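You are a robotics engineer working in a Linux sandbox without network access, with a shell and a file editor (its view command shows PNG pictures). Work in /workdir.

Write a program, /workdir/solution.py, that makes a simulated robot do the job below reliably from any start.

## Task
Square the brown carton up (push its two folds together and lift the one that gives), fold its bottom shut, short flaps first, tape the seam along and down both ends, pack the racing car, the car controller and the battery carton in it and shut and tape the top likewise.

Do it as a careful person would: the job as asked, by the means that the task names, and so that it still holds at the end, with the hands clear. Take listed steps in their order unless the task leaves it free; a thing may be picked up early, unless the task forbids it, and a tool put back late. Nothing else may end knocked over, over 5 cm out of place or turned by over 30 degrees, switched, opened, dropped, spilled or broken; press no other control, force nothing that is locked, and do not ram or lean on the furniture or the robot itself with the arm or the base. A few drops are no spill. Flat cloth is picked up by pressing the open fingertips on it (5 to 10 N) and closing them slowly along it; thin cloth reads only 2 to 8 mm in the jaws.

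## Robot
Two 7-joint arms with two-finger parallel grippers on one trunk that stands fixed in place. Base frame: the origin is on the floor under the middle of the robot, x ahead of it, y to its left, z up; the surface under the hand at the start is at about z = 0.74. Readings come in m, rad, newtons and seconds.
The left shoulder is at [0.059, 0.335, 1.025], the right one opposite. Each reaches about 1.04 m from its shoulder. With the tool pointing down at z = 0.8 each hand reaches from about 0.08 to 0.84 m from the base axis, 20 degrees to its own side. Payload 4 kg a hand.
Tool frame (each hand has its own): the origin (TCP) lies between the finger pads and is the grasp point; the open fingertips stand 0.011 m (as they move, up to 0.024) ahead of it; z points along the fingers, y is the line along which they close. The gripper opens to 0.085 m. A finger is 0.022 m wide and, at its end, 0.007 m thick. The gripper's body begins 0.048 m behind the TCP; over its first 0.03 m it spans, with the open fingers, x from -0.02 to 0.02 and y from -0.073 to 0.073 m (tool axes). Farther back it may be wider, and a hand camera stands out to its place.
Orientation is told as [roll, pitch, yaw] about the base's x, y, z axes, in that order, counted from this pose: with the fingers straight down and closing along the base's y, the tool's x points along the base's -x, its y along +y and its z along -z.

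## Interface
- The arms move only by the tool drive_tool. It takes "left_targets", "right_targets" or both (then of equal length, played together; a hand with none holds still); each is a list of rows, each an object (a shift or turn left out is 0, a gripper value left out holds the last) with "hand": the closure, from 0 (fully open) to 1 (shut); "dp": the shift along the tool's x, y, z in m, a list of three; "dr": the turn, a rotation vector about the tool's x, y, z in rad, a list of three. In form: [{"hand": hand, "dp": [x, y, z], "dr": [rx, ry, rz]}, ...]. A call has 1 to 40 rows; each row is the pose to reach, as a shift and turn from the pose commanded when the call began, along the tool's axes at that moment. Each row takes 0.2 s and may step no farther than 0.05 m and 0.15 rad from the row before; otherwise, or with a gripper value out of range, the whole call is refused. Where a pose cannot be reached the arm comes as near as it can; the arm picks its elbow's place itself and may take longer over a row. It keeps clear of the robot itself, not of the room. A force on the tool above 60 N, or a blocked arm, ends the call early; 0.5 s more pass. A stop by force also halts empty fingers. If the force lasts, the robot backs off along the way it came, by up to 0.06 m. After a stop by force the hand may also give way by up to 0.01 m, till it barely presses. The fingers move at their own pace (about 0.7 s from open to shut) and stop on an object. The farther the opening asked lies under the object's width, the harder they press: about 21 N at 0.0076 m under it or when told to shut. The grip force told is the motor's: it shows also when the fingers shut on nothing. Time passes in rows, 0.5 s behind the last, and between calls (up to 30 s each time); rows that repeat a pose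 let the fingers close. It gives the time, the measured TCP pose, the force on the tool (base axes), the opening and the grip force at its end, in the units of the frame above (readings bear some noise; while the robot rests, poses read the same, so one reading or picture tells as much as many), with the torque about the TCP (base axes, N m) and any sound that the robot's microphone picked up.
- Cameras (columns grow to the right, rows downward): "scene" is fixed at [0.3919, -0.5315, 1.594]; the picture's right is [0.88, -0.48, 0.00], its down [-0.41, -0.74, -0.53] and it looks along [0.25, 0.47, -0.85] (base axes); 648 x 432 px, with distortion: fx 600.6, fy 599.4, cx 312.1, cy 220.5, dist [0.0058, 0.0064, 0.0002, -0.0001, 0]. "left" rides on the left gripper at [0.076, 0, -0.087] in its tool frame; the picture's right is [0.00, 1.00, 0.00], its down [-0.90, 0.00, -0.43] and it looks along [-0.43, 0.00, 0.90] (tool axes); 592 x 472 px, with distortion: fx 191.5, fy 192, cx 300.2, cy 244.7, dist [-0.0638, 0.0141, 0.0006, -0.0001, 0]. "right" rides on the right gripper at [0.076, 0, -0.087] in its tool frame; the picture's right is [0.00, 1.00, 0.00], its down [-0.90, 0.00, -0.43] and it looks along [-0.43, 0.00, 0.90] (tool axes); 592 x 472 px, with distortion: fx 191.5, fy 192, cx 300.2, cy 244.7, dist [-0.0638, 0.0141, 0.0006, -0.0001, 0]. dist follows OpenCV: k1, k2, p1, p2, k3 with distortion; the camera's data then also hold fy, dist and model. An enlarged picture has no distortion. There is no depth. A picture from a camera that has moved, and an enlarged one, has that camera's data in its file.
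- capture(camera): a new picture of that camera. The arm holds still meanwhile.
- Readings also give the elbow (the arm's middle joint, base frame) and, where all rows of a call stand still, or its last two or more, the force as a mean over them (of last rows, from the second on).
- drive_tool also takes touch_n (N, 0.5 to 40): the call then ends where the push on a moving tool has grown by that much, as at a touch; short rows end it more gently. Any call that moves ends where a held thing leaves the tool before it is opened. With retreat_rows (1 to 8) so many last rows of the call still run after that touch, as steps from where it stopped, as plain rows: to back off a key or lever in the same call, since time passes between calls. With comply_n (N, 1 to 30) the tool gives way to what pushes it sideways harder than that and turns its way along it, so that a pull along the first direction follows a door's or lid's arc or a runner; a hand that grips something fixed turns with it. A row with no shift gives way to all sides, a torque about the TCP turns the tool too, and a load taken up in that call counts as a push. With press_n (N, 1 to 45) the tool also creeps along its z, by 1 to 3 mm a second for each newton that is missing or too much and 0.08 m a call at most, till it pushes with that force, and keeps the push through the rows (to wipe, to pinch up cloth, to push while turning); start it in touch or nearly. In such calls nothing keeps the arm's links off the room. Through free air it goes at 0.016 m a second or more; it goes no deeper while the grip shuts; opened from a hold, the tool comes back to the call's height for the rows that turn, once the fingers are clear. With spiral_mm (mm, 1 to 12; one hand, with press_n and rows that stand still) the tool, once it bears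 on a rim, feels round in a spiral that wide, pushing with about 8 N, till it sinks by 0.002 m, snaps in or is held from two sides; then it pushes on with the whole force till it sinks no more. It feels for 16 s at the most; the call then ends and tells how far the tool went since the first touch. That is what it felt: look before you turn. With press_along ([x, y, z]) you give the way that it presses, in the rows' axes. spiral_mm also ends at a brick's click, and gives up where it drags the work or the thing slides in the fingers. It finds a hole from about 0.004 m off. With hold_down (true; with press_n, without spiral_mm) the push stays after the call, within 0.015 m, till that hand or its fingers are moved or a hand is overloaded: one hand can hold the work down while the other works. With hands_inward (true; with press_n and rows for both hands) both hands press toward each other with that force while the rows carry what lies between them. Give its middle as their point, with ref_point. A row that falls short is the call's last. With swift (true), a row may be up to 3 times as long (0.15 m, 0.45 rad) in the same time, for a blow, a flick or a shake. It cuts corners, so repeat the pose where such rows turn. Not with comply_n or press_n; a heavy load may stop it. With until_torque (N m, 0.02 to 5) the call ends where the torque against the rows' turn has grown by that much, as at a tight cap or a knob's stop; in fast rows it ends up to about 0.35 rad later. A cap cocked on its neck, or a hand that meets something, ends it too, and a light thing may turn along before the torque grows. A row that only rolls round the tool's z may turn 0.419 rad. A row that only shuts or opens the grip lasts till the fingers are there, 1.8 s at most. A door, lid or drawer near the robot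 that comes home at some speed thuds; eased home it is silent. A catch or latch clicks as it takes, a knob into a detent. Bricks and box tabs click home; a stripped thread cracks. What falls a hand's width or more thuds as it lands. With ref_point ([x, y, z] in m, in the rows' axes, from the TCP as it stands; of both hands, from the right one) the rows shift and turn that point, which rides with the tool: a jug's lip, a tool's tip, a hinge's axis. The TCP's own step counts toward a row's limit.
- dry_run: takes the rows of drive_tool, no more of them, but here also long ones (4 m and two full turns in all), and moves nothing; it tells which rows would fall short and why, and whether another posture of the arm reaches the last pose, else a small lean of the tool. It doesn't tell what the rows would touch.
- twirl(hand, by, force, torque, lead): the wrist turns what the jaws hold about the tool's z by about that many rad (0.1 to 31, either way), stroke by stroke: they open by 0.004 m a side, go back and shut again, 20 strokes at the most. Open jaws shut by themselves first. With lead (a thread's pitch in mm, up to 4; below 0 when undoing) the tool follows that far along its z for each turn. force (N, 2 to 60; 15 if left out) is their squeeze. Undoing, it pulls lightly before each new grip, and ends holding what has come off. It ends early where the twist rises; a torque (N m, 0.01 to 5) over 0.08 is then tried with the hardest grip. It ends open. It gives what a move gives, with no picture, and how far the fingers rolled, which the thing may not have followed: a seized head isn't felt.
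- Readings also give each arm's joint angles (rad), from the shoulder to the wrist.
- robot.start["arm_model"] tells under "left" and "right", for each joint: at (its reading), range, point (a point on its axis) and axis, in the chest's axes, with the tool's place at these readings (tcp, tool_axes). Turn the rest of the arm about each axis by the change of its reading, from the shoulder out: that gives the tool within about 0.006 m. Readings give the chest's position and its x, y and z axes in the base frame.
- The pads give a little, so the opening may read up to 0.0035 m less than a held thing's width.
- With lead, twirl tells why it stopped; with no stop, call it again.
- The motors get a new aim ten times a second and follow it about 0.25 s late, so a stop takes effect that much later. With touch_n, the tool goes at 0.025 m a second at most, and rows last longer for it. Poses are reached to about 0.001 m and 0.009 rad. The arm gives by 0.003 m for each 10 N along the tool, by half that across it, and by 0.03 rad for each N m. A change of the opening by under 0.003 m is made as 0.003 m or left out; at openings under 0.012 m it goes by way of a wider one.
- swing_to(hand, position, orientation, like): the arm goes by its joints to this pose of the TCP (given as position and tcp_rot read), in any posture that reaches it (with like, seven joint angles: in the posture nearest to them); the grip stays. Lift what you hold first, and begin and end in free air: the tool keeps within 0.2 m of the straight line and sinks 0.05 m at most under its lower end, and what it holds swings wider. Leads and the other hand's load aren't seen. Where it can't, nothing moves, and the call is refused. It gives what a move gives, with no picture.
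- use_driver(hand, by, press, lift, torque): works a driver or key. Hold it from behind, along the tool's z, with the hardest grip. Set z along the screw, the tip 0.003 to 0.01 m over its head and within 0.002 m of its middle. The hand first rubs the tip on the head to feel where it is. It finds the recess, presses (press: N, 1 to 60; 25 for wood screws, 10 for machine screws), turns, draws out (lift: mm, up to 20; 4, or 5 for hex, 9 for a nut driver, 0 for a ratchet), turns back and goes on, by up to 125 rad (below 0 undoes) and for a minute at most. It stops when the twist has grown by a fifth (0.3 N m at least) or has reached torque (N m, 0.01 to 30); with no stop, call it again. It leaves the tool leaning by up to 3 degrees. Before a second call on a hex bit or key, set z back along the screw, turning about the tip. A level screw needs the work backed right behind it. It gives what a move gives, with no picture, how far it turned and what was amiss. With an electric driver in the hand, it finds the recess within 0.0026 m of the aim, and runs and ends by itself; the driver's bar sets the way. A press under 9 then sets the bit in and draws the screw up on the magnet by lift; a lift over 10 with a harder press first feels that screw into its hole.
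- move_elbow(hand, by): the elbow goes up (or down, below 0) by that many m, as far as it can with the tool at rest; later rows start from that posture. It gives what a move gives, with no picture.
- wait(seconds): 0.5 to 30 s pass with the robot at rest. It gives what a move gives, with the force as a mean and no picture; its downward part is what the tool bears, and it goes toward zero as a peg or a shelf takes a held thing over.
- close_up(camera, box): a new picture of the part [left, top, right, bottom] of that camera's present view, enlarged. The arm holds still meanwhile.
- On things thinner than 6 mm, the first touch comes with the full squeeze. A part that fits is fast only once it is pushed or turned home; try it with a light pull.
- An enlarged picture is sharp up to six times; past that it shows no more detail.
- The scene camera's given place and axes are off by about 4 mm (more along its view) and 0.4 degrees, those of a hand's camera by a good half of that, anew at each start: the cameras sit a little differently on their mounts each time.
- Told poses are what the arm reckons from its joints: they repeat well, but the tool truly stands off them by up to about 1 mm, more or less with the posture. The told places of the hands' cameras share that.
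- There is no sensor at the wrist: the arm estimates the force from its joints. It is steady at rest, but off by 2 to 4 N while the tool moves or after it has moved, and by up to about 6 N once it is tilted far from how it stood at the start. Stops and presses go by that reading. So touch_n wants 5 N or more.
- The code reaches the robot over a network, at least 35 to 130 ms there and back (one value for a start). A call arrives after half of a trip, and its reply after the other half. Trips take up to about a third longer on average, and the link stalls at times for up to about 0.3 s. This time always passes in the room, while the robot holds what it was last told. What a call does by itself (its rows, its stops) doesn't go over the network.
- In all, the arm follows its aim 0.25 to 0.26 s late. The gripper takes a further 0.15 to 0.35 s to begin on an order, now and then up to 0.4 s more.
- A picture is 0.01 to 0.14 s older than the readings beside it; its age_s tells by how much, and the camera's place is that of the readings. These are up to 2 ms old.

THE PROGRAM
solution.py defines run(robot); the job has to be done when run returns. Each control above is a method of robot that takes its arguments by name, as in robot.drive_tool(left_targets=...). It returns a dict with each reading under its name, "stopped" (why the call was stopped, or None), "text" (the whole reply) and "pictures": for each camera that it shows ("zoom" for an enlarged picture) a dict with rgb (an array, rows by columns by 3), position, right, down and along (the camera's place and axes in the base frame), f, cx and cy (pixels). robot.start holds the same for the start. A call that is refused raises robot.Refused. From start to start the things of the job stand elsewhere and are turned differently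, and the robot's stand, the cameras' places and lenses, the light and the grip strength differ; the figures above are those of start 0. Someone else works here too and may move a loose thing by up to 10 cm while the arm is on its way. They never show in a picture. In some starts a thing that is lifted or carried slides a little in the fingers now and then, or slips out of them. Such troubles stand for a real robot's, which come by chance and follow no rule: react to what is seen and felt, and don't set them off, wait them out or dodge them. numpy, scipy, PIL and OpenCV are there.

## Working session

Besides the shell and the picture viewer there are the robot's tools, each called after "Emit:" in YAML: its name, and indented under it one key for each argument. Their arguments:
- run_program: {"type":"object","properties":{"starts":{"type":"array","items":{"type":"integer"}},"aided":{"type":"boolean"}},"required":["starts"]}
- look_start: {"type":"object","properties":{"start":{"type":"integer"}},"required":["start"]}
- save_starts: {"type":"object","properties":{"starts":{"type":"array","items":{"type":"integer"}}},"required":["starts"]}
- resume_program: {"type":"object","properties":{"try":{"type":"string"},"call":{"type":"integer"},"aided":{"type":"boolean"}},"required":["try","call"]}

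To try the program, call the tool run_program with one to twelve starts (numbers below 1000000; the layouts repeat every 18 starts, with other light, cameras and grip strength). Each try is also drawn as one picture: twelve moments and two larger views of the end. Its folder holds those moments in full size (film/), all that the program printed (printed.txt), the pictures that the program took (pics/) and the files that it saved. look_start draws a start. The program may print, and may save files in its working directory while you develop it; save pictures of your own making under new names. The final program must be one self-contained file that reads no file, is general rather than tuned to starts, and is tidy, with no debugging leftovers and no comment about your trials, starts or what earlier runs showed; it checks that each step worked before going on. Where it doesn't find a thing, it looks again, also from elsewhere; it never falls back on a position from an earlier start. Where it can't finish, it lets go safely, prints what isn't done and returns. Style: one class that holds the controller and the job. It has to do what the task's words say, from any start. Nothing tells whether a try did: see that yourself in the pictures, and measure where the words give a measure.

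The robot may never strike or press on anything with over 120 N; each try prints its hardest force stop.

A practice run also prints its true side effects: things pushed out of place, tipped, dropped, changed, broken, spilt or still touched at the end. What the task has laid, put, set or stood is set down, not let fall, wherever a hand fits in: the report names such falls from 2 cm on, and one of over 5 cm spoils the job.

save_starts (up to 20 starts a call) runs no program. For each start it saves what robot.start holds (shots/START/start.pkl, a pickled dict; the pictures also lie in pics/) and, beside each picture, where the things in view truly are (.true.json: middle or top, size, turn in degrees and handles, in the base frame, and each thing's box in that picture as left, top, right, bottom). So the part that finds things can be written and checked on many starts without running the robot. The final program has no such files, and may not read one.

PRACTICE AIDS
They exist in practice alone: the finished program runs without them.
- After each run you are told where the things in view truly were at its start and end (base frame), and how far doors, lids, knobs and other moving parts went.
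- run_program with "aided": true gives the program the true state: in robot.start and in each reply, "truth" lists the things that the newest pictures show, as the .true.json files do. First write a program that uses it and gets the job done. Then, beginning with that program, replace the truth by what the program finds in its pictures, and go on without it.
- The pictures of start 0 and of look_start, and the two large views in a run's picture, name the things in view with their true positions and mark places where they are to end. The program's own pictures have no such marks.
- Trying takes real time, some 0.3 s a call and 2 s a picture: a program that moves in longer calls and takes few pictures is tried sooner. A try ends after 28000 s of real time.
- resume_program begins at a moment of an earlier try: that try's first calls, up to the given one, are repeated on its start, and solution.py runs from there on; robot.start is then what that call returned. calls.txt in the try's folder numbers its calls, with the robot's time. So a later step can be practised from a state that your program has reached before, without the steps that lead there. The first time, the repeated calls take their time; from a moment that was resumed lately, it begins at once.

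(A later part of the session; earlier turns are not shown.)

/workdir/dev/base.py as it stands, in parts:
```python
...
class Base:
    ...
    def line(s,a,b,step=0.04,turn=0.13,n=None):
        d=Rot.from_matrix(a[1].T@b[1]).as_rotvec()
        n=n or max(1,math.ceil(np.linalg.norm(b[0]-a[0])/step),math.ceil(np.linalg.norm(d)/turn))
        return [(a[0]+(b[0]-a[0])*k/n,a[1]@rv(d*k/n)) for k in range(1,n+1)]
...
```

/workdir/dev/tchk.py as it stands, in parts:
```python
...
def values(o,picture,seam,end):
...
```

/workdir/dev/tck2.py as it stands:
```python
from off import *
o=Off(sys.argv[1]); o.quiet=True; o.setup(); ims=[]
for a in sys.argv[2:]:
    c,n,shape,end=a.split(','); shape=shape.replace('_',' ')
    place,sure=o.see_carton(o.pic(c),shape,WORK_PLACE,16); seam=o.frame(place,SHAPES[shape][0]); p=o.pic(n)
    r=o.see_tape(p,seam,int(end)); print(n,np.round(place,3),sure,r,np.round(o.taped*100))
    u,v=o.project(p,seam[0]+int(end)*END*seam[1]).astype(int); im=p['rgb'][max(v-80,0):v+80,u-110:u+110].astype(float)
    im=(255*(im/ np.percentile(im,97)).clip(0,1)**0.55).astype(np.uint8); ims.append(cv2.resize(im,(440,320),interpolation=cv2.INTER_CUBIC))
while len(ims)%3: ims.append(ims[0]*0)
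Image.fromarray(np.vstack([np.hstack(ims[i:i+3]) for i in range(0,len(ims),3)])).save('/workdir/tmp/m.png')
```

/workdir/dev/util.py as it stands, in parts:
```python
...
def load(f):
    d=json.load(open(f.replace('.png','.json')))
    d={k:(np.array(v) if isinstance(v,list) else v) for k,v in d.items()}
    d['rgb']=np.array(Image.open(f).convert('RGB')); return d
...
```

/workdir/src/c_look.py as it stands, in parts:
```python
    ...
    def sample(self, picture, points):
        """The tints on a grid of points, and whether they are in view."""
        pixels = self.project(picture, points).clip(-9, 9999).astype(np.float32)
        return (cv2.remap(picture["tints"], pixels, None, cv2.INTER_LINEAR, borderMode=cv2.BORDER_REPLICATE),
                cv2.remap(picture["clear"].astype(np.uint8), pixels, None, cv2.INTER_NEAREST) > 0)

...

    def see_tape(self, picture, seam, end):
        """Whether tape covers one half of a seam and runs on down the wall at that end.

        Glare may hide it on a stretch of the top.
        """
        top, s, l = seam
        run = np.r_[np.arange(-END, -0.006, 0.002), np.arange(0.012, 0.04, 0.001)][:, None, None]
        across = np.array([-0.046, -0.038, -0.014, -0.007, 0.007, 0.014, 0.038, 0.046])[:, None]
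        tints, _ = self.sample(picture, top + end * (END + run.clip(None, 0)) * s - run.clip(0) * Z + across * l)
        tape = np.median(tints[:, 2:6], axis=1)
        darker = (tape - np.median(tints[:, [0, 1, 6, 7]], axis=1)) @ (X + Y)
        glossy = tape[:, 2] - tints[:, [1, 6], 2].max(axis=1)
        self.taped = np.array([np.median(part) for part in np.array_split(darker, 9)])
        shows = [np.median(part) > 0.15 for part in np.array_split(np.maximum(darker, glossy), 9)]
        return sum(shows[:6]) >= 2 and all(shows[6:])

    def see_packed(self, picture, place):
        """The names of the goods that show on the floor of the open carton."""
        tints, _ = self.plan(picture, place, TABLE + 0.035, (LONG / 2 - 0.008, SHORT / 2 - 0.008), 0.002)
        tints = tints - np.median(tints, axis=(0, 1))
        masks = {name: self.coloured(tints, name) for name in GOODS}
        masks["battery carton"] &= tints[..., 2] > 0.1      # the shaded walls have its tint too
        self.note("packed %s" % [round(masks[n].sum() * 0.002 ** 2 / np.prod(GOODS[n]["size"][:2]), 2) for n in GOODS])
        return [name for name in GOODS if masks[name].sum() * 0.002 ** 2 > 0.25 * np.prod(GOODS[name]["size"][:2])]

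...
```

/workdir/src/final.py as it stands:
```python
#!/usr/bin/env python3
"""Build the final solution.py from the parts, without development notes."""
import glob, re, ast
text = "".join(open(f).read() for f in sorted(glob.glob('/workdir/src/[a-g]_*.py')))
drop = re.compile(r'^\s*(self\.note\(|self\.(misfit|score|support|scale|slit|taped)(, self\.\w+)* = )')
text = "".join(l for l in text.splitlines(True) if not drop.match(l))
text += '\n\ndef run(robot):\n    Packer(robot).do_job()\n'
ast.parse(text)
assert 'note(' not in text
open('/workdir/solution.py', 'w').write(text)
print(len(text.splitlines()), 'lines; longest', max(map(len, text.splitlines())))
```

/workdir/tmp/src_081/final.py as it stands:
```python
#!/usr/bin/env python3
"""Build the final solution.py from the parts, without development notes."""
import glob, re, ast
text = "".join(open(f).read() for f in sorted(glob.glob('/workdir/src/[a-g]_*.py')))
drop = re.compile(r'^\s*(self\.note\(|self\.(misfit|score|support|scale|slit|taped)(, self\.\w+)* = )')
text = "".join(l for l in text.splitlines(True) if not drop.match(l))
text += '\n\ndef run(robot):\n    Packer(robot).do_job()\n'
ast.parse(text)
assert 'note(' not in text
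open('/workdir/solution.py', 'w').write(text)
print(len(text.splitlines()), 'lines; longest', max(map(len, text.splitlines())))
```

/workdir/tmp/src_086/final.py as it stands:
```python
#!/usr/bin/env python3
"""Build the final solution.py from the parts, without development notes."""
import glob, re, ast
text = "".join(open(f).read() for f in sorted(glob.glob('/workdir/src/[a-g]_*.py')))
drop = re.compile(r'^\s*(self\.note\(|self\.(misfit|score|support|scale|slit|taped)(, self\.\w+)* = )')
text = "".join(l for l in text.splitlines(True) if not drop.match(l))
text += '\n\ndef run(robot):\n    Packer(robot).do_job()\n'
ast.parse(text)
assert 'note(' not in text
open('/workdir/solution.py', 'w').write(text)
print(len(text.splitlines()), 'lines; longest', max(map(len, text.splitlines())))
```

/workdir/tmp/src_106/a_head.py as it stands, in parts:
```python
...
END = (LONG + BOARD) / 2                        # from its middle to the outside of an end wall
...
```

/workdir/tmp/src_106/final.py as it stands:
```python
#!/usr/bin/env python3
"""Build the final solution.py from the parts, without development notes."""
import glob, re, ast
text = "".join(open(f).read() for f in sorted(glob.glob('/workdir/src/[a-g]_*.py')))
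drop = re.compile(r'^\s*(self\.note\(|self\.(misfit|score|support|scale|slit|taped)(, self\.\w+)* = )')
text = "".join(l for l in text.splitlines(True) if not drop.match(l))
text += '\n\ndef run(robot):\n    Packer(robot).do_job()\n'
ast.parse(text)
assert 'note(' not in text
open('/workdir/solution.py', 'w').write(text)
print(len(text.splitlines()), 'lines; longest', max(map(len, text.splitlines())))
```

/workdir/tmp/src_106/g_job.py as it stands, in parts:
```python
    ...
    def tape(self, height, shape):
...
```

View /workdir/tmp/m.png

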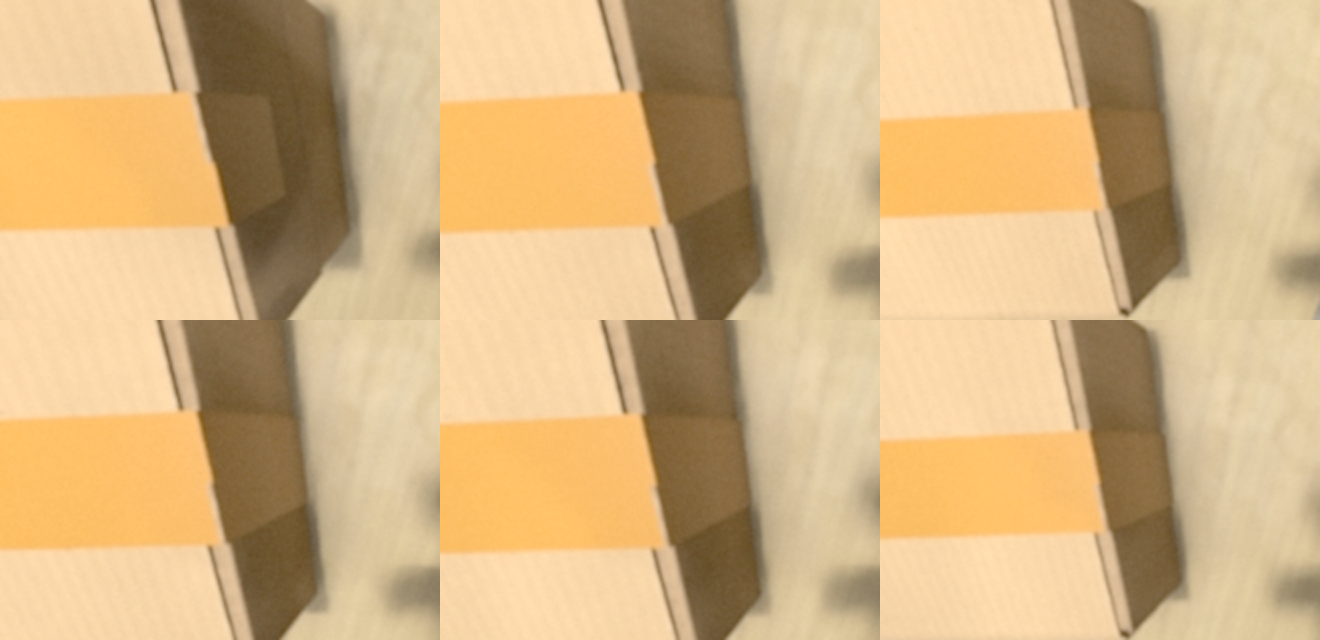

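```bash
cd /workdir/dev; cat > tan.py <<'EOF'
import pickle,numpy as np,cv2
R=pickle.load(open('/workdir/tmp/tdat.pkl','rb')); E=122
np.set_printoptions(precision=2,suppress=True,linewidth=200)
def old(t):
    c=t[:,70+np.array([-46,-38,-14,-7,7,14,38,46])]; tape=np.median(c[:,2:6],axis=1)
    d=(tape-np.median(c[:,[0,1,6,7]],axis=1))@[1,1,0]; g=tape[:,2]-c[:,[1,6],2].max(axis=1); return np.maximum(d,g)
def mk(w,i,o,mode='min'):
    def f(t):
        v=t@np.array(w,float); M=lambda xs:v[:,70+np.array(xs)].mean(axis=1)
        a,b=M([-x for x in i])-M([-x for x in o]),M(i)-M(o)
        return np.minimum(a,b) if mode=='min' else (a+b)/2
    return f
C={'old':old}
for w in ((1,1,0),(1,1,1),(1,1,.5),(2,1,1),(2,1,.5),(3,1,1),(1,.3,.3)):
    for i,o in (((10,14,18),(30,34,38)),((7,14),(38,46))):
        for mode in ('min','mean'): C['%s %s %s'%(w,o,mode)]=mk(w,i,o,mode)
bad={('079_start37','385_left'),('084_start84','216_left'),('084_start84','219_left'),('086_start104','219_right'),('086_start104','221_right'),('086_start104','281_right'),('086_start104','283_right'),('086_start105','240_left'),('086_start105','242_left')}
for k,f in C.items():
    pos,neg,odd=[],[],[]
    for r in R:
        v=f(r['t']); s=min(np.median(p) for p in np.array_split(v[E+12:E+40],3))
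        (odd if (r['run'],r['name']) in bad else pos).append(s)
        if r['shape']=='bottom up': neg.append(min(np.median(p) for p in np.array_split(v[E+68:E+96],3)))
    print(k.ljust(36),'pos',np.percentile(pos,[0,2,5,10,50]),'neg',np.percentile(neg,[50,90,98,100]),'odd',np.array(odd))
EOF
python3 tan.py
```

```text
old                                  pos [0.05 0.09 0.17 0.26 0.44] neg [0.01 0.05 0.07 0.09] odd [0.15 0.03 0.03 0.02 0.01 0.01 0.13 0.46 0.45]
(1, 1, 0) (30, 34, 38) min           pos [-0.07 -0.    0.12  0.22  0.41] neg [-0.01  0.    0.01  0.03] odd [ 0.14 -0.03 -0.01 -0.   -0.    0.02  0.09  0.41  0.4 ]
(1, 1, 0) (30, 34, 38) mean          pos [-0.    0.04  0.14  0.24  0.45] neg [0.   0.03 0.05 0.07] odd [0.14 0.02 0.01 0.   0.   0.02 0.12 0.47 0.49]
(1, 1, 0) (38, 46) min               pos [-0.05  0.01  0.13  0.23  0.41] neg [-0.01  0.01  0.04  0.05] odd [ 0.15 -0.04 -0.03  0.    0.    0.01  0.11  0.4   0.38]
(1, 1, 0) (38, 46) mean              pos [0.07 0.09 0.17 0.27 0.44] neg [0.01 0.05 0.06 0.09] odd [0.16 0.03 0.02 0.   0.01 0.02 0.13 0.46 0.46]
(1, 1, 1) (30, 34, 38) min           pos [-0.12 -0.03  0.12  0.17  0.34] neg [-0.03  0.01  0.02  0.02] odd [ 0.23 -0.25 -0.22 -0.    0.01  0.02  0.06  0.13  0.22]
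(1, 1, 1) (30, 34, 38) mean          pos [0.09 0.15 0.23 0.25 0.37] neg [-0.01  0.02  0.03  0.03] odd [ 0.27 -0.12 -0.11  0.    0.01  0.03  0.09  0.24  0.29]
(1, 1, 1) (38, 46) min               pos [-0.32 -0.15  0.01  0.08  0.32] neg [-0.05  0.01  0.02  0.03] odd [ 0.21 -0.32 -0.29  0.01  0.02  0.01  0.08  0.07  0.18]
(1, 1, 1) (38, 46) mean              pos [-0.01  0.09  0.18  0.22  0.35] neg [-0.02  0.03  0.03  0.04] odd [ 0.27 -0.17 -0.15  0.02  0.03  0.03  0.1   0.2   0.27]
(1, 1, 0.5) (30, 34, 38) min         pos [0.08 0.13 0.15 0.24 0.37] neg [-0.01  0.    0.01  0.02] odd [ 0.21 -0.1  -0.09 -0.    0.01  0.02  0.07  0.32  0.37]
(1, 1, 0.5) (30, 34, 38) mean        pos [0.12 0.14 0.19 0.27 0.4 ] neg [-0.    0.01  0.02  0.02] odd [ 0.23 -0.05 -0.05  0.    0.01  0.02  0.1   0.36  0.39]
(1, 1, 0.5) (38, 46) min             pos [-0.02  0.1   0.15  0.21  0.37] neg [-0.02  0.01  0.02  0.02] odd [ 0.22 -0.12 -0.11  0.01  0.01  0.01  0.1   0.29  0.36]
(1, 1, 0.5) (38, 46) mean            pos [0.13 0.16 0.19 0.25 0.39] neg [-0.    0.02  0.02  0.03] odd [ 0.25 -0.06 -0.06  0.01  0.02  0.02  0.11  0.34  0.36]
(2, 1, 1) (30, 34, 38) min           pos [-0.    0.12  0.24  0.26  0.46] neg [-0.03  0.01  0.02  0.03] odd [ 0.31 -0.23 -0.21 -0.    0.01  0.03  0.09  0.29  0.41]
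(2, 1, 1) (30, 34, 38) mean          pos [0.2  0.27 0.28 0.35 0.49] neg [-0.01  0.02  0.03  0.04] odd [ 0.35 -0.12 -0.11  0.    0.02  0.04  0.13  0.39  0.45]
(2, 1, 1) (38, 46) min               pos [-0.2  -0.01  0.16  0.21  0.44] neg [-0.04  0.02  0.03  0.03] odd [ 0.31 -0.3  -0.28  0.02  0.03  0.02  0.12  0.22  0.35]
(2, 1, 1) (38, 46) mean              pos [0.11 0.21 0.27 0.29 0.48] neg [-0.01  0.03  0.04  0.04] odd [ 0.36 -0.16 -0.15  0.03  0.04  0.03  0.15  0.36  0.41]
(2, 1, 0.5) (30, 34, 38) min         pos [0.1  0.16 0.21 0.32 0.5 ] neg [-0.02  0.    0.01  0.02] odd [ 0.26 -0.08 -0.07 -0.    0.01  0.02  0.1   0.48  0.51]
(2, 1, 0.5) (30, 34, 38) mean        pos [0.14 0.18 0.27 0.36 0.53] neg [-0.    0.01  0.02  0.03] odd [ 0.28 -0.04 -0.05  0.    0.01  0.03  0.14  0.51  0.55]
(2, 1, 0.5) (38, 46) min             pos [0.09 0.17 0.23 0.3  0.49] neg [-0.02  0.01  0.02  0.03] odd [ 0.28 -0.11 -0.1   0.01  0.02  0.01  0.14  0.45  0.47]
(2, 1, 0.5) (38, 46) mean            pos [0.18 0.2  0.24 0.34 0.53] neg [0.   0.02 0.03 0.04] odd [ 0.3  -0.05 -0.06  0.02  0.03  0.03  0.17  0.49  0.51]
(3, 1, 1) (30, 34, 38) min           pos [0.11 0.25 0.29 0.38 0.58] neg [-0.03  0.01  0.02  0.03] odd [ 0.38 -0.22 -0.19 -0.    0.01  0.03  0.12  0.45  0.6 ]
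(3, 1, 1) (30, 34, 38) mean          pos [0.28 0.31 0.33 0.45 0.62] neg [-0.01  0.02  0.03  0.05] odd [ 0.42 -0.12 -0.11  0.01  0.02  0.04  0.17  0.54  0.61]
(3, 1, 1) (38, 46) min               pos [-0.08  0.14  0.26  0.31  0.56] neg [-0.04  0.01  0.03  0.05] odd [ 0.39 -0.29 -0.26  0.02  0.04  0.02  0.16  0.37  0.52]
(3, 1, 1) (38, 46) mean              pos [0.22 0.3  0.33 0.4  0.61] neg [-0.01  0.03  0.04  0.05] odd [ 0.44 -0.15 -0.15  0.03  0.04  0.04  0.2   0.51  0.55]
(1, 0.3, 0.3) (30, 34, 38) min       pos [0.05 0.08 0.09 0.12 0.19] neg [-0.01  0.    0.    0.01] odd [ 0.12 -0.07 -0.06 -0.    0.    0.01  0.04  0.15  0.2 ]
(1, 0.3, 0.3) (30, 34, 38) mean      pos [0.09 0.1  0.11 0.15 0.2 ] neg [-0.    0.01  0.01  0.01] odd [ 0.13 -0.03 -0.03  0.    0.01  0.01  0.05  0.18  0.2 ]
(1, 0.3, 0.3) (38, 46) min           pos [-0.01  0.06  0.08  0.11  0.18] neg [-0.01  0.    0.01  0.02] odd [ 0.12 -0.09 -0.08  0.01  0.01  0.01  0.05  0.13  0.17]
(1, 0.3, 0.3) (38, 46) mean          pos [0.07 0.1  0.1  0.13 0.19] neg [-0.    0.01  0.01  0.02] odd [ 0.14 -0.04 -0.05  0.01  0.01  0.01  0.07  0.17  0.18]
```

```bash
cd /workdir/dev; cat > tan2.py <<'EOF'
import pickle,numpy as np,cv2
from PIL import Image
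R=pickle.load(open('/workdir/tmp/tdat.pkl','rb')); E=122
np.set_printoptions(precision=2,suppress=True,linewidth=200)
def f(t):
    v=t@np.array([3,1,1.]); M=lambda xs:v[:,70+np.array(xs)].mean(axis=1)
    return M([-16,-10,10,16])-M([-38,-32,32,38])
S=[]
for r in R:
    v=f(r['t']); top=[np.median(p) for p in np.array_split(v[:116],6)]; wall=[np.median(p) for p in np.array_split(v[E+12:E+40],3)]
    S.append((min(wall),sorted(top)[1],sorted(top)[-2],np.array(top+wall),r))
ims=[]
def show(s):
    r=s[-1]; print(r['run'],r['name'],r['shape'],r['ok'],s[3]); t=r['t']+r['table']
    g=t[...,2]-(t[...,0]-t[...,1])/3; im=np.exp(np.dstack([g+t[...,0],g,g-t[...,1]]))-6
    for a in (slice(0,E+2),slice(E+2,None)): im[a]*=140/np.median(im[a])
    im=im.clip(0,255).astype(np.uint8).copy(); cv2.putText(im,r['run'][9:]+' '+r['name'][:3],(2,12),0,0.45,(0,0,255),1); ims.append(im)
for s in [s for s in sorted(S,key=lambda s:s[0]) if '128' not in s[-1]['run']][:9]: show(s)
print()
for s in sorted(S,key=lambda s:s[1])[:18]: show(s)
Image.fromarray(np.vstack([np.hstack(ims[i:i+9]) for i in range(0,27,9)])).save('/workdir/tmp/m.png')
EOF
python3 tan2.py
```

```text
084_start84 216_left bottom up False [ 0.42  0.46  0.52  0.58  0.7   0.05 -0.13 -0.13 -0.11]
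084_start84 219_left bottom up False [ 0.49  0.54  0.61  0.68  0.74  0.15 -0.12 -0.1  -0.1 ]
086_start104 219_right bottom up False [0.7  0.67 0.64 0.57 0.41 0.32 0.86 0.09 0.  ]
086_start104 281_right bottom up False [0.73 0.71 0.67 0.6  0.43 0.34 0.97 0.69 0.03]
086_start104 221_right bottom up False [0.66 0.61 0.55 0.43 0.36 0.3  0.82 0.24 0.04]
086_start104 283_right bottom up False [0.67 0.62 0.55 0.45 0.37 0.32 0.77 0.73 0.18]
093_start108 217_left bottom up True [0.26 0.42 0.55 0.65 0.76 0.68 0.3  0.31 0.34]
084_start90 209_left bottom up True [0.98 0.97 0.94 0.94 0.9  0.78 0.32 0.35 0.32]
083_start72 205_left bottom up True [0.87 0.86 0.86 0.84 0.84 0.75 0.32 0.33 0.33]

093_start106 197_left bottom up True [-0.64 -0.55 -0.35 -0.07  0.24  0.56  0.69  0.67  0.64]
083_start79 198_left bottom up True [-0.31 -0.22 -0.1   0.03  0.22  0.43  0.53  0.51  0.51]
079_start44 245_left bottom up True [-0.25 -0.17 -0.09  0.03  0.14  0.27  0.75  0.64  0.62]
093_start107 200_left bottom up True [-0.28 -0.16 -0.03  0.18  0.38  0.53  0.62  0.61  0.6 ]
093_start106 388_left shut True [-0.29 -0.15  0.09  0.27  0.42  0.56  0.6   0.57  0.55]
083_start79 368_left shut True [-0.24 -0.14 -0.05  0.06  0.23  0.4   0.69  0.65  0.62]
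093_start107 369_left shut True [-0.26 -0.13  0.01  0.17  0.35  0.51  0.73  0.71  0.7 ]
079_start43 220_left bottom up True [-0.19 -0.08  0.02  0.16  0.35  0.53  0.45  0.41  0.37]
108_start122 213_left bottom up True [-0.13 -0.02  0.2   0.42  0.59  0.7   0.74  0.71  0.67]
086_start105 242_left bottom up False [-0.01 -0.01 -0.02  0.    0.    0.01  0.63  0.63  0.62]
086_start105 240_left bottom up False [ 0.   -0.01 -0.02 -0.01  0.01 -0.01  0.59  0.56  0.54]
079_start43 388_left shut True [-0.08 -0.    0.09  0.21  0.38  0.5   0.57  0.5   0.5 ]
083_start80 198_left bottom up True [-0.07  0.    0.12  0.29  0.47  0.59  0.67  0.65  0.63]
083_start80 369_left shut True [-0.02  0.03  0.12  0.21  0.37  0.5   0.74  0.71  0.68]
083_start70 193_left bottom up True [-0.15  0.1   0.27  0.46  0.61  0.67  0.66  0.6   0.58]
084_start86 195_left bottom up True [0.06 0.15 0.29 0.42 0.56 0.65 0.7  0.68 0.64]
083_start74 387_left shut True [0.1  0.16 0.22 0.33 0.44 0.56 0.62 0.57 0.55]
108_start123 477_left shut True [0.13 0.17 0.23 0.32 0.45 0.58 0.64 0.61 0.58]
```

View /workdir/tmp/m.png

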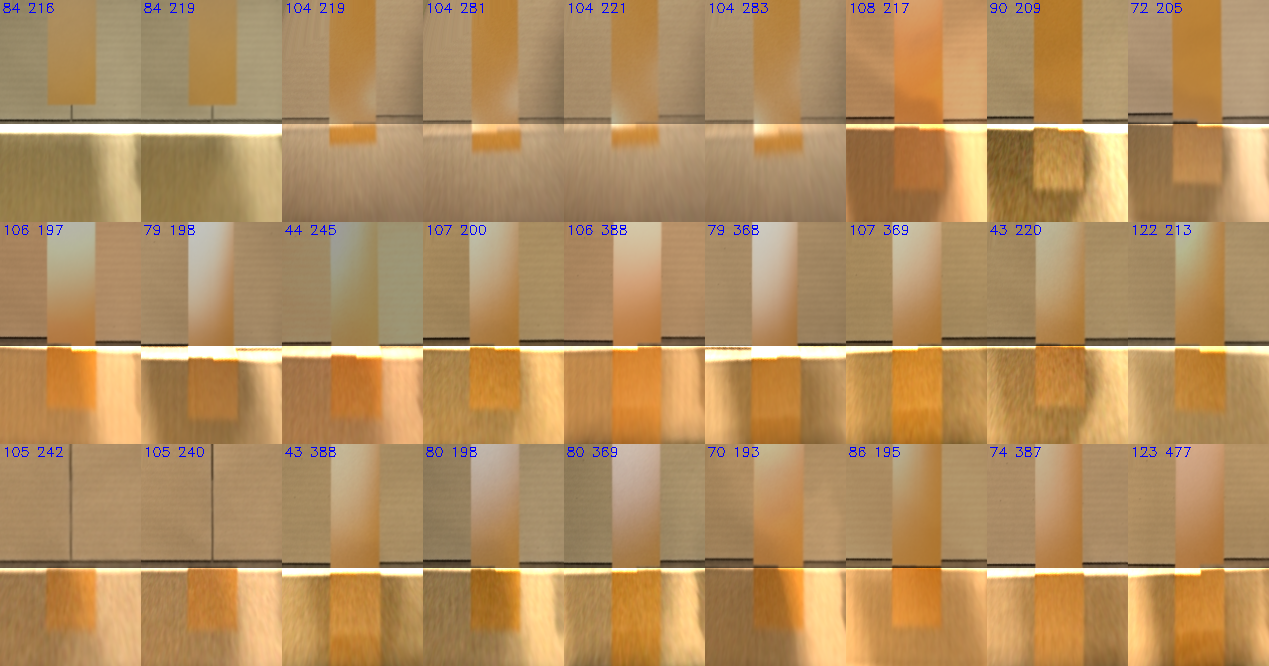

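```bash
cd /workdir/dev; cat > tan3.py <<'EOF'
import pickle,numpy as np,collections
R=pickle.load(open('/workdir/tmp/tdat.pkl','rb')); E=122
np.set_printoptions(precision=2,suppress=True,linewidth=200)
def f(t):
    M=lambda xs:t[:,70+np.array(xs)].mean(axis=1); step=M([-16,-10,10,16])-M([-38,-32,32,38])
    return step@[3,1,1], M([-16,-10,10,16])[:,2]-np.maximum(M([-38,-32])[:,2],M([32,38])[:,2]), step[:,2]
L={-1:[],1:[]}
for r in R:
    w,g,b=f(r['t'])
    if r['shape']=='bottom up' and r['ok']:
        v=np.convolve(w,np.ones(5)/5,'same')[E:]; h=np.median(v[12:35]); L[r['end']].append((int(20+np.argmax(v[20:]<h/2)),r['run'],r['name']))
for e in L: print(e,sorted(x[0] for x in L[e]),sorted(L[e])[:3])
for name,fn in (('g',lambda w,g,b:np.maximum(w,g)),('b',lambda w,g,b:np.maximum(w,b))):
  for a,b in ((12,40),(14,44),(15,48)):
    P=[];N=[]
    for r in R:
        v=fn(*f(r['t'])); top=[np.median(p) for p in np.array_split(v[:116],6)]; wall=[np.median(p) for p in np.array_split(v[E+a:E+b],3)]
        P.append((round(float(min(min(wall),sorted(top)[-2])),2),r['run'][9:],r['name'][:3]))
        if r['shape']=='bottom up': N.append(min(np.median(p) for p in np.array_split(v[E+68:E+96],3)))
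    print(name,a,b,sorted(P)[:13],'neg',np.max(N))
EOF
python3 tan3.py
```

```text
-1 [49, 53, 55, 56, 57, 57, 57, 57, 57, 58, 58, 58, 59, 59, 59, 60, 60, 60, 60, 60, 60, 61, 61, 61, 61, 61, 62, 62, 62, 63, 63, 63, 63, 63, 63, 64, 64, 64, 64, 65, 65, 65, 65, 66, 66, 66, 66, 66, 66, 66, 66, 66, 66, 66, 66, 66, 67, 67, 67, 68, 68, 68, 70, 70, 70, 70, 71, 72, 72, 74, 75, 75, 76] [(49, '079_start39', '198_left'), (53, '108_start128', '218_left'), (55, '093_start113', '200_left')]
1 [54, 57, 57, 58, 58, 59, 59, 59, 60, 60, 61, 61, 61, 62, 62, 62, 62, 63, 63, 63, 64, 64, 64, 64, 64, 64, 65, 65, 65, 66, 66, 66, 66, 66, 66, 66, 67, 67, 67, 67, 68, 69, 69, 69, 69, 70, 70, 70, 70, 70, 71, 71, 71, 71, 71, 72, 72, 72, 72, 72, 73, 74, 74, 74, 74, 75, 75, 75, 76, 80, 81] [(54, '084_start88', '208_right'), (57, '093_start114', '202_right'), (57, '108_start121', '228_right')]
g 12 40 [(-0.13, '84', '216'), (-0.12, '84', '219'), (0.0, '104', '219'), (0.0, '105', '242'), (0.01, '105', '240'), (0.03, '104', '281'), (0.04, '104', '221'), (0.14, '44', '245'), (0.18, '104', '283'), (0.25, '106', '197'), (0.28, '128', '464'), (0.29, '128', '523'), (0.3, '108', '217')] neg 0.059152908623218536
g 14 44 [(-0.13, '84', '216'), (-0.12, '84', '219'), (0.0, '105', '242'), (0.01, '104', '219'), (0.01, '105', '240'), (0.02, '104', '221'), (0.03, '104', '281'), (0.07, '104', '283'), (0.14, '44', '245'), (0.25, '106', '197'), (0.28, '128', '464'), (0.28, '128', '525'), (0.29, '128', '466')] neg 0.059152908623218536
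g 15 48 [(-0.14, '84', '216'), (-0.11, '84', '219'), (0.0, '104', '221'), (0.0, '105', '242'), (0.01, '104', '219'), (0.01, '105', '240'), (0.02, '104', '281'), (0.02, '104', '283'), (0.14, '44', '245'), (0.25, '106', '197'), (0.28, '128', '525'), (0.28, '128', '643'), (0.29, '128', '464')] neg 0.059152908623218536
b 12 40 [(-0.13, '84', '216'), (-0.12, '84', '219'), (0.01, '104', '219'), (0.01, '105', '240'), (0.01, '105', '242'), (0.03, '104', '281'), (0.04, '104', '221'), (0.14, '44', '245'), (0.18, '104', '283'), (0.27, '106', '197'), (0.28, '128', '464'), (0.29, '128', '523'), (0.3, '108', '217')] neg 0.059152908623218536
b 14 44 [(-0.13, '84', '216'), (-0.12, '84', '219'), (0.01, '105', '240'), (0.01, '105', '242'), (0.02, '104', '219'), (0.02, '104', '221'), (0.03, '104', '281'), (0.07, '104', '283'), (0.14, '44', '245'), (0.27, '106', '197'), (0.28, '128', '464'), (0.28, '128', '525'), (0.29, '128', '466')] neg 0.059152908623218536
b 15 48 [(-0.14, '84', '216'), (-0.11, '84', '219'), (0.01, '104', '219'), (0.01, '104', '221'), (0.01, '105', '240'), (0.01, '105', '242'), (0.02, '104', '281'), (0.02, '104', '283'), (0.14, '44', '245'), (0.27, '106', '197'), (0.28, '128', '525'), (0.28, '128', '643'), (0.29, '128', '464')] neg 0.059152908623218536
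```

```bash
cd /workdir/dev; cat > tan4.py <<'EOF'
import pickle,numpy as np,collections
R=pickle.load(open('/workdir/tmp/tdat.pkl','rb')); E=122
np.set_printoptions(precision=2,suppress=True,linewidth=200)
P=[]
for r in R:
    t=r['t']; M=lambda xs:t[:,70+np.array(xs)].mean(axis=1); step=(M([-16,-10,10,16])-M([-38,-32,32,38]))*[3,1,1]
    v=np.abs(step).sum(axis=1); top=np.array([np.median(p) for p in np.array_split(v[:116],6)])
    P.append((round(float(top.min()),2),r['run'][9:],r['name'][:3],top))
for p in sorted(P,key=lambda p:p[0])[:16]: print(*p)
EOF
python3 tan4.py
```

```text
0.01 105 242 [0.01 0.02 0.02 0.02 0.02 0.02]
0.02 105 240 [0.03 0.02 0.02 0.02 0.03 0.02]
0.08 86 195 [0.08 0.15 0.38 0.58 0.89 1.02]
0.09 44 245 [0.42 0.29 0.15 0.09 0.25 0.48]
0.09 84 216 [0.42 0.54 0.66 0.8  0.95 0.09]
0.1 92 194 [0.1  0.23 0.32 0.49 0.71 1.  ]
0.14 93 206 [0.96 0.83 0.76 0.67 0.43 0.14]
0.14 112 381 [1.02 0.95 0.81 0.7  0.53 0.14]
0.15 74 387 [0.15 0.16 0.22 0.33 0.5  0.79]
0.16 43 220 [0.64 0.5  0.27 0.16 0.35 0.7 ]
0.19 70 193 [0.54 0.19 0.27 0.47 0.76 0.97]
0.19 74 196 [0.19 0.21 0.27 0.37 0.59 0.87]
0.19 84 219 [0.61 0.75 0.86 0.97 1.07 0.19]
0.2 122 213 [0.41 0.29 0.2  0.45 0.79 1.02]
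0.21 43 388 [0.57 0.42 0.24 0.21 0.38 0.68]
0.22 79 198 [0.92 0.77 0.56 0.28 0.22 0.48]
```

```bash
cd /workdir; python3 - <<'EOF'
import re
p='src/c_look.py'; t=open(p).read()
a=t.index('    def see_tape('); b=t.index('    def see_packed(')
t=t[:a]+'''    def see_tape(self, picture, seam, end):
        """Whether tape covers one half of a seam and runs on down the wall at that end.

        It is redder than the card beside it. On the top, glare may make it paler instead, or hide a stretch of it.
        """
        def contrast(line):
            across = np.array([-0.016, -0.010, 0.010, 0.016, -0.038, -0.032, 0.032, 0.038])
            tints, _ = self.sample(picture, line[:, None] + across[:, None] * l)
            return (tints[:, :4] - tints[:, 4:]).mean(axis=1) * [3, 1, 1]

        top, s, l = seam
        on_top = np.abs(contrast(np.linspace(top, top + end * (END - 0.006) * s, 60))).sum(axis=1)
        on_wall = contrast(top + end * END * s - np.linspace(0.015 * Z, 0.047 * Z, 30)).sum(axis=1)
        on_top, on_wall = (np.median(values.reshape(-1, 10), axis=1) for values in (on_top, on_wall))
        self.taped = np.r_[on_top, on_wall]
        return np.sum(on_top > 0.1) >= 5 and on_wall.min() > 0.17

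'''+t[b:]
open(p,'w').write(t)
EOF
cd dev; python3 tdat.py; python3 tck2.py 108_start128 216_right,218_left,bottom_up,-1 402_right,404_left,shut,-1 402_right,406_left,shut,-1; python3 vf.py 108
```

```text
303 [('084_start84', '216_left'), ('084_start84', '219_left'), ('086_start104', '219_right'), ('086_start104', '221_right'), ('086_start104', '281_right'), ('086_start104', '283_right'), ('086_start105', '240_left'), ('086_start105', '242_left')]
218_left [ 0.496 -0.145 19.584] True True [166. 162. 158. 153. 149. 140.  36.  35.  33.]
404_left [ 0.502 -0.143 18.957] True True [168. 168. 165. 160. 152. 144.  34.  33.  32.]
406_left [ 0.502 -0.143 18.957] True True [167. 166. 161. 154. 146. 135.  36.  33.  31.]
108_start128 failed StopIteration()
```

View /workdir/tmp/m.png

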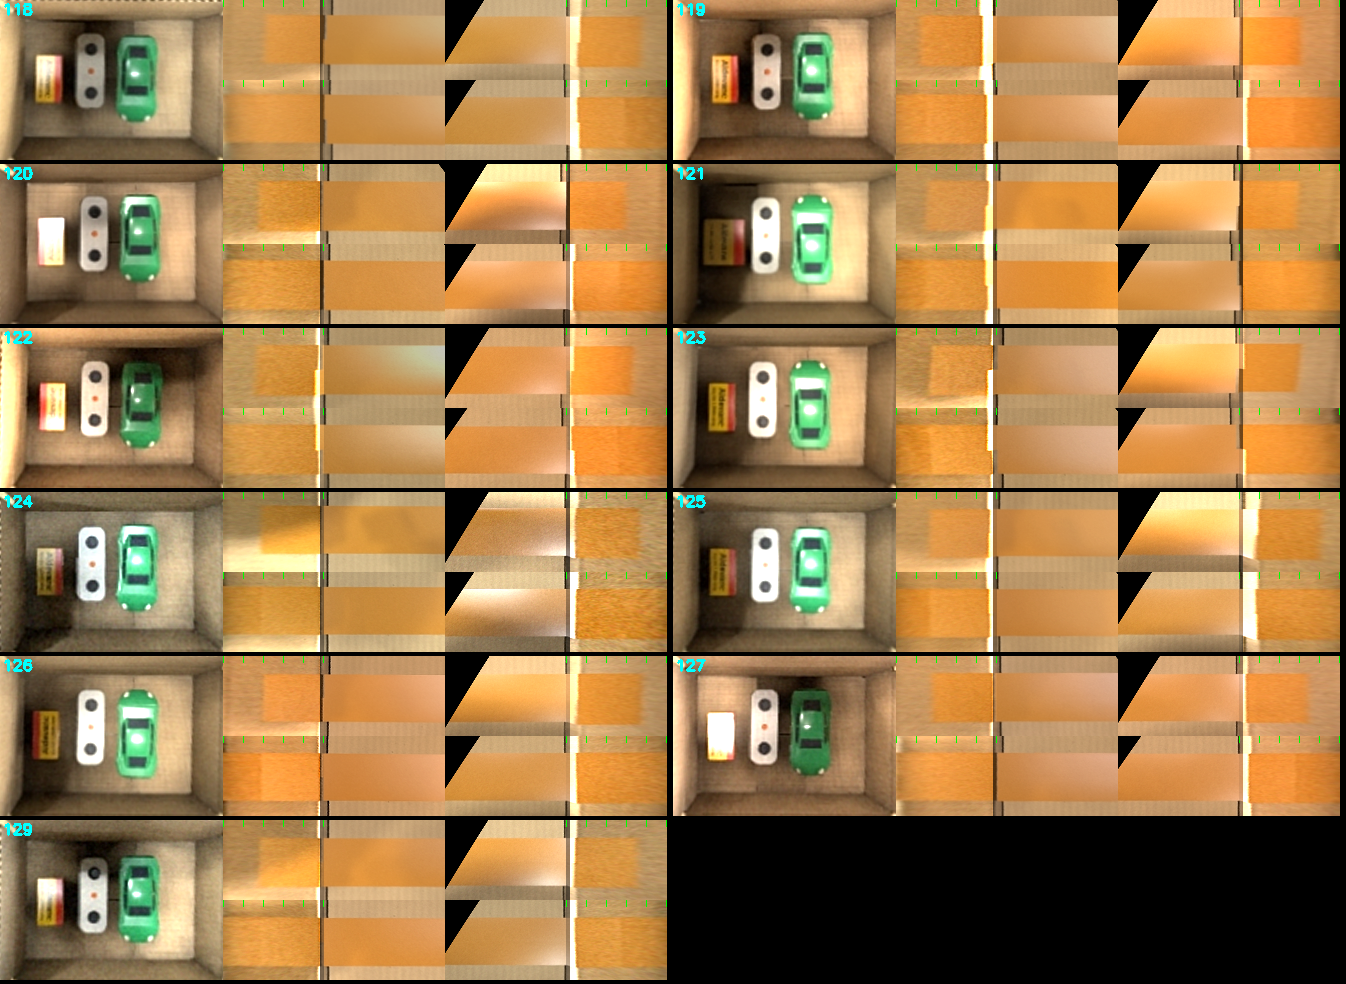

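```bash
cd /workdir; python3 src/final.py; cp solution.py tmp/solution_109.py
```

```text
1553 lines; longest 128
```

Emit:
run_program:
  starts: [130,131,132,133,134,135,136,137,138,139,140,141]

```text
start 130: the program ran to its end; ended at 731 s after 374 calls; force stops 0; side effects: none; picture: runs/109_start130/film.png
truly, at the start (base frame, m): brown carton middle [0.619, -0.157, 0.742], turned -102.0 degrees; racing car middle [0.516, 0.039, 0.758], turned -170.0 degrees; brown carton inside top [0.575, -0.148, 0.828], turned -102.0 degrees; car controller middle [0.652, 0.093, 0.756], turned 15.0 degrees; battery carton middle [0.813, 0.122, 0.766], turned 119.0 degrees; brown carton back bottom flap middle [0.492, -0.304, 0.752], turned to 0.0 degrees (shut 90.0, open 0.0); brown carton back wall middle [0.583, -0.323, 0.752], turned to 178.0 degrees (shut 90.0, open 0.0); brown carton front bottom flap middle [0.527, -0.137, 0.742], turned to 0.0 degrees (shut 90.0, open 0.0); brown carton left bottom flap middle [0.538, -0.104, 0.749], turned to 0.0 degrees (shut 90.0, open 0.0); spoiler middle [0.615, 0.255, 0.771], turned -90.0 degrees; brown carton left wall middle [0.626, -0.123, 0.749], turned to 2.0 degrees (shut 90.0, open 0.0); brown carton back top flap middle [0.675, -0.343, 0.752], turned to 0.0 degrees (shut 90.0, open 0.0); lamp bar middle [0.57, 0.328, 0.76], turned -90.0 degrees; red tape gun middle [0.52, -0.525, 0.769], turned -4.0 degrees; brown carton front top flap middle [0.71, -0.176, 0.742], turned to 0.0 degrees (shut 90.0, open 0.0); brown carton left top flap middle [0.714, -0.141, 0.749], turned to 0.0 degrees (shut 90.0, open 0.0)
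truly, at the end (base frame, m): brown carton middle [0.476, -0.058, 0.792], turned 19.0 degrees; spoiler middle [0.615, 0.255, 0.771], turned -90.0 degrees; red tape gun middle [0.519, -0.524, 0.769], turned -3.0 degrees; lamp bar middle [0.57, 0.328, 0.76], turned -90.0 degrees; aerial tube middle [0.65, 0.385, 0.818], turned -90.0 degrees; bumper middle [0.57, 0.392, 0.762], turned -90.0 degrees; brown carton back top flap middle [0.517, -0.182, 0.843], turned to 90.3 degrees (shut 90.0, open 0.0); brown carton back wall middle [0.531, -0.223, 0.792], turned to 89.9 degrees (shut 90.0, open 0.0); brown carton left top flap middle [0.429, -0.166, 0.839], turned to 90.0 degrees (shut 90.0, open 0.0); brown carton front top flap middle [0.49, -0.099, 0.843], turned to 90.3 degrees (shut 90.0, open 0.0); truck body middle [0.743, 0.335, 0.784], turned -90.0 degrees; brown carton left wall middle [0.388, -0.18, 0.792], turned to 90.1 degrees (shut 90.0, open 0.0); brown carton right top flap middle [0.578, -0.115, 0.839], turned to 90.0 degrees (shut 90.0, open 0.0)
truly, parts that move: brown carton back bottom flap turns from 90 (shut) to 0 (open) degrees: 0 at the start, -1.4 to 90.3 on the way, 90 at the end; brown carton back wall turns from 90 (shut) to 0 (open) degrees: 178 at the start, 45.5 to 178 on the way, 89.9 at the end; brown carton front bottom flap turns from 90 (shut) to 0 (open) degrees: 0 at the start, -1.5 to 90.3 on the way, 90 at the end; brown carton left bottom flap turns from 90 (shut) to 0 (open) degrees: 0 at the start, 0 to 92 on the way, 89.7 at the end; brown carton left wall turns from 90 (shut) to 0 (open) degrees: 2 at the start, 2 to 134.5 on the way, 90.1 at the end; brown carton back top flap turns from 90 (shut) to 0 (open) degrees: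 0 at the start, -1.5 to 90.3 on the way, 90.3 at the end; brown carton front top flap turns from 90 (shut) to 0 (open) degrees: 0 at the start, -2.2 to 90.3 on the way, 90.3 at the end; brown carton left top flap turns from 90 (shut) to 0 (open) degrees: 0 at the start, 0 to 90.9 on the way, 90 at the end
The carton is packed and taped.

start 131: the program ran to its end; ended at 727 s after 368 calls; force stops 0; side effects: none; picture: runs/109_start131/film.png
truly, at the start (base frame, m): racing car middle [0.44, -0.079, 0.758], turned -80.0 degrees; brown carton inside top [0.583, -0.225, 0.828], turned -94.0 degrees; car controller middle [0.681, 0.005, 0.756], turned -133.0 degrees; battery carton middle [0.808, -0.051, 0.766], turned -20.0 degrees; brown carton back bottom flap middle [0.522, -0.391, 0.752], turned to 0.0 degrees (shut 90.0, open 0.0); brown carton right bottom flap middle [0.524, -0.426, 0.745], turned to -0.0 degrees (shut 90.0, open 0.0); brown carton front bottom flap middle [0.533, -0.221, 0.742], turned to 0.0 degrees (shut 90.0, open 0.0); brown carton left bottom flap middle [0.54, -0.187, 0.749], turned to 0.0 degrees (shut 90.0, open 0.0); brown carton back wall middle [0.616, -0.397, 0.752], turned to 178.0 degrees (shut 90.0, open 0.0); brown carton right wall middle [0.613, -0.432, 0.745], turned to 2.0 degrees (shut 90.0, open 0.0); brown carton left wall middle [0.629, -0.193, 0.749], turned to 2.0 degrees (shut 90.0, open 0.0); spoiler middle [0.665, 0.155, 0.771], turned -90.0 degrees; lamp bar middle [0.62, 0.228, 0.76], turned -90.0 degrees; brown carton back top flap middle [0.709, -0.404, 0.752], turned to 0.0 degrees (shut 90.0, open 0.0); brown carton right top flap middle [0.703, -0.438, 0.745], turned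 to -0.0 degrees (shut 90.0, open 0.0); brown carton front top flap middle [0.721, -0.234, 0.742], turned to 0.0 degrees (shut 90.0, open 0.0)
truly, at the end (base frame, m): brown carton middle [0.474, -0.062, 0.792], turned 20.0 degrees; lamp bar middle [0.62, 0.228, 0.76], turned -90.0 degrees; bumper middle [0.62, 0.292, 0.762], turned -90.0 degrees; bumper middle [0.62, 0.342, 0.762], turned -90.0 degrees; aerial tube middle [0.7, 0.285, 0.818], turned -90.0 degrees; spoiler middle [0.665, 0.155, 0.771], turned -90.0 degrees; brown carton back top flap middle [0.517, -0.186, 0.843], turned to 90.3 degrees (shut 90.0, open 0.0); brown carton back wall middle [0.532, -0.226, 0.792], turned to 89.5 degrees (shut 90.0, open 0.0); brown carton left top flap middle [0.429, -0.171, 0.839], turned to 90.0 degrees (shut 90.0, open 0.0); brown carton front top flap middle [0.489, -0.103, 0.843], turned to 90.3 degrees (shut 90.0, open 0.0); brown carton left wall middle [0.389, -0.186, 0.792], turned to 90.5 degrees (shut 90.0, open 0.0); truck body middle [0.793, 0.235, 0.784], turned -90.0 degrees; brown carton right top flap middle [0.577, -0.117, 0.839], turned to 90.0 degrees (shut 90.0, open 0.0)
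truly, parts that move: brown carton back bottom flap turns from 90 (shut) to 0 (open) degrees: 0 at the start, -1.5 to 90.3 on the way, 90 at the end; brown carton right bottom flap turns from 90 (shut) to 0 (open) degrees: -0 at the start, -0 to 90.5 on the way, 89.7 at the end; brown carton front bottom flap turns from 90 (shut) to 0 (open) degrees: 0 at the start, -1.5 to 90.3 on the way, 90 at the end; brown carton left bottom flap turns from 90 (shut) to 0 (open) degrees: 0 at the start, 0 to 90.5 on the way, 89.7 at the end; brown carton back wall turns from 90 (shut) to 0 (open) degrees: 178 at the start, 45.9 to 178 on the way, 89.5 at the end; brown carton right wall turns from 90 (shut) to 0 (open) degrees: 2 at the start, 2 to 134.1 on the way, 90.5 at the end; brown carton left wall turns from 90 (shut) to 0 (open) degrees: 2 at the start, 2 to 134.1 on the way, 90.5 at the end; brown carton back top flap turns from 90 (shut) to 0 (open) degrees: 0 at the start, -0.9 to 90.3 on the way, 90.3 at the end
Trouble: a move ended early: the racing car slipped out of the fingers
The carton is packed and taped.

start 132: the program ran to its end; ended at 746 s after 381 calls; force stops 0; side effects: none; picture: runs/109_start132/film.png
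truly, at the start (base frame, m): brown carton middle [0.485, -0.186, 0.742], turned -138.0 degrees; racing car middle [0.453, 0.103, 0.758], turned 137.0 degrees; brown carton inside top [0.456, -0.152, 0.828], turned -138.0 degrees; car controller middle [0.568, 0.074, 0.756], turned -101.0 degrees; battery carton middle [0.674, 0.051, 0.766], turned -16.0 degrees; spoiler middle [0.565, 0.255, 0.771], turned -90.0 degrees; lamp bar middle [0.52, 0.328, 0.76], turned -90.0 degrees; brown carton back top flap middle [0.422, -0.369, 0.752], turned to 0.0 degrees (shut 90.0, open 0.0); brown carton back wall middle [0.359, -0.299, 0.752], turned to 178.0 degrees (shut 90.0, open 0.0); aerial tube middle [0.6, 0.385, 0.818], turned -90.0 degrees; truck body middle [0.693, 0.335, 0.784], turned -90.0 degrees; brown carton right top flap middle [0.393, -0.389, 0.745], turned to -0.0 degrees (shut 90.0, open 0.0); brown carton front top flap middle [0.548, -0.255, 0.742], turned to 0.0 degrees (shut 90.0, open 0.0); brown carton right wall middle [0.333, -0.323, 0.745], turned to 2.0 degrees (shut 90.0, open 0.0); brown carton left top flap middle [0.572, -0.229, 0.749], turned to 0.0 degrees (shut 90.0, open 0.0); brown carton left bottom flap middle [0.452, -0.095, 0.749], turned to 0.0 degrees (shut 90.0, open 0.0)
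truly, at the end (base frame, m): brown carton middle [0.474, -0.062, 0.792], turned 23.0 degrees; spoiler middle [0.565, 0.255, 0.771], turned -90.0 degrees; lamp bar middle [0.52, 0.328, 0.76], turned -90.0 degrees; aerial tube middle [0.6, 0.385, 0.818], turned -90.0 degrees; bumper middle [0.52, 0.392, 0.762], turned -90.0 degrees; red tape gun middle [0.547, -0.58, 0.769], turned -7.0 degrees; bumper middle [0.52, 0.442, 0.762], turned -90.0 degrees; truck body middle [0.693, 0.335, 0.784], turned -90.0 degrees; brown carton back top flap middle [0.524, -0.182, 0.843], turned to 90.3 degrees (shut 90.0, open 0.0); brown carton left top flap middle [0.435, -0.173, 0.839], turned to 90.0 degrees (shut 90.0, open 0.0); brown carton back wall middle [0.541, -0.222, 0.792], turned to 90.2 degrees (shut 90.0, open 0.0); brown carton front top flap middle [0.49, -0.102, 0.843], turned to 90.3 degrees (shut 90.0, open 0.0); brown carton left wall middle [0.395, -0.189, 0.792], turned to 89.8 degrees (shut 90.0, open 0.0); brown carton right top flap middle [0.58, -0.112, 0.839], turned to 90.0 degrees (shut 90.0, open 0.0)
truly, parts that move: brown carton back top flap turns from 90 (shut) to 0 (open) degrees: 0 at the start, -0.9 to 90.3 on the way, 90.3 at the end; brown carton back wall turns from 90 (shut) to 0 (open) degrees: 178 at the start, 45.9 to 178 on the way, 90.2 at the end; brown carton right top flap turns from 90 (shut) to 0 (open) degrees: -0 at the start, -0 to 91 on the way, 90 at the end; brown carton front top flap turns from 90 (shut) to 0 (open) degrees: 0 at the start, -2.4 to 90.3 on the way, 90.3 at the end; brown carton right wall turns from 90 (shut) to 0 (open) degrees: 2 at the start, 2 to 134.1 on the way, 89.8 at the end; brown carton left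 top flap turns from 90 (shut) to 0 (open) degrees: 0 at the start, 0 to 91 on the way, 90 at the end; brown carton left bottom flap turns from 90 (shut) to 0 (open) degrees: 0 at the start, 0 to 91.7 on the way, 89.7 at the end; brown carton left wall turns from 90 (shut) to 0 (open) degrees: 2 at the start, 2 to 134.1 on the way, 89.8 at the end
Trouble: a move ended early: stopped in row 3 (right hand): the held thing left the tool; the commanded pose is now the measured one
The carton is packed and taped.

start 133: the program ran to its end; ended at 699 s after 366 calls; force stops 0; side effects: none; picture: runs/109_start133/film.png
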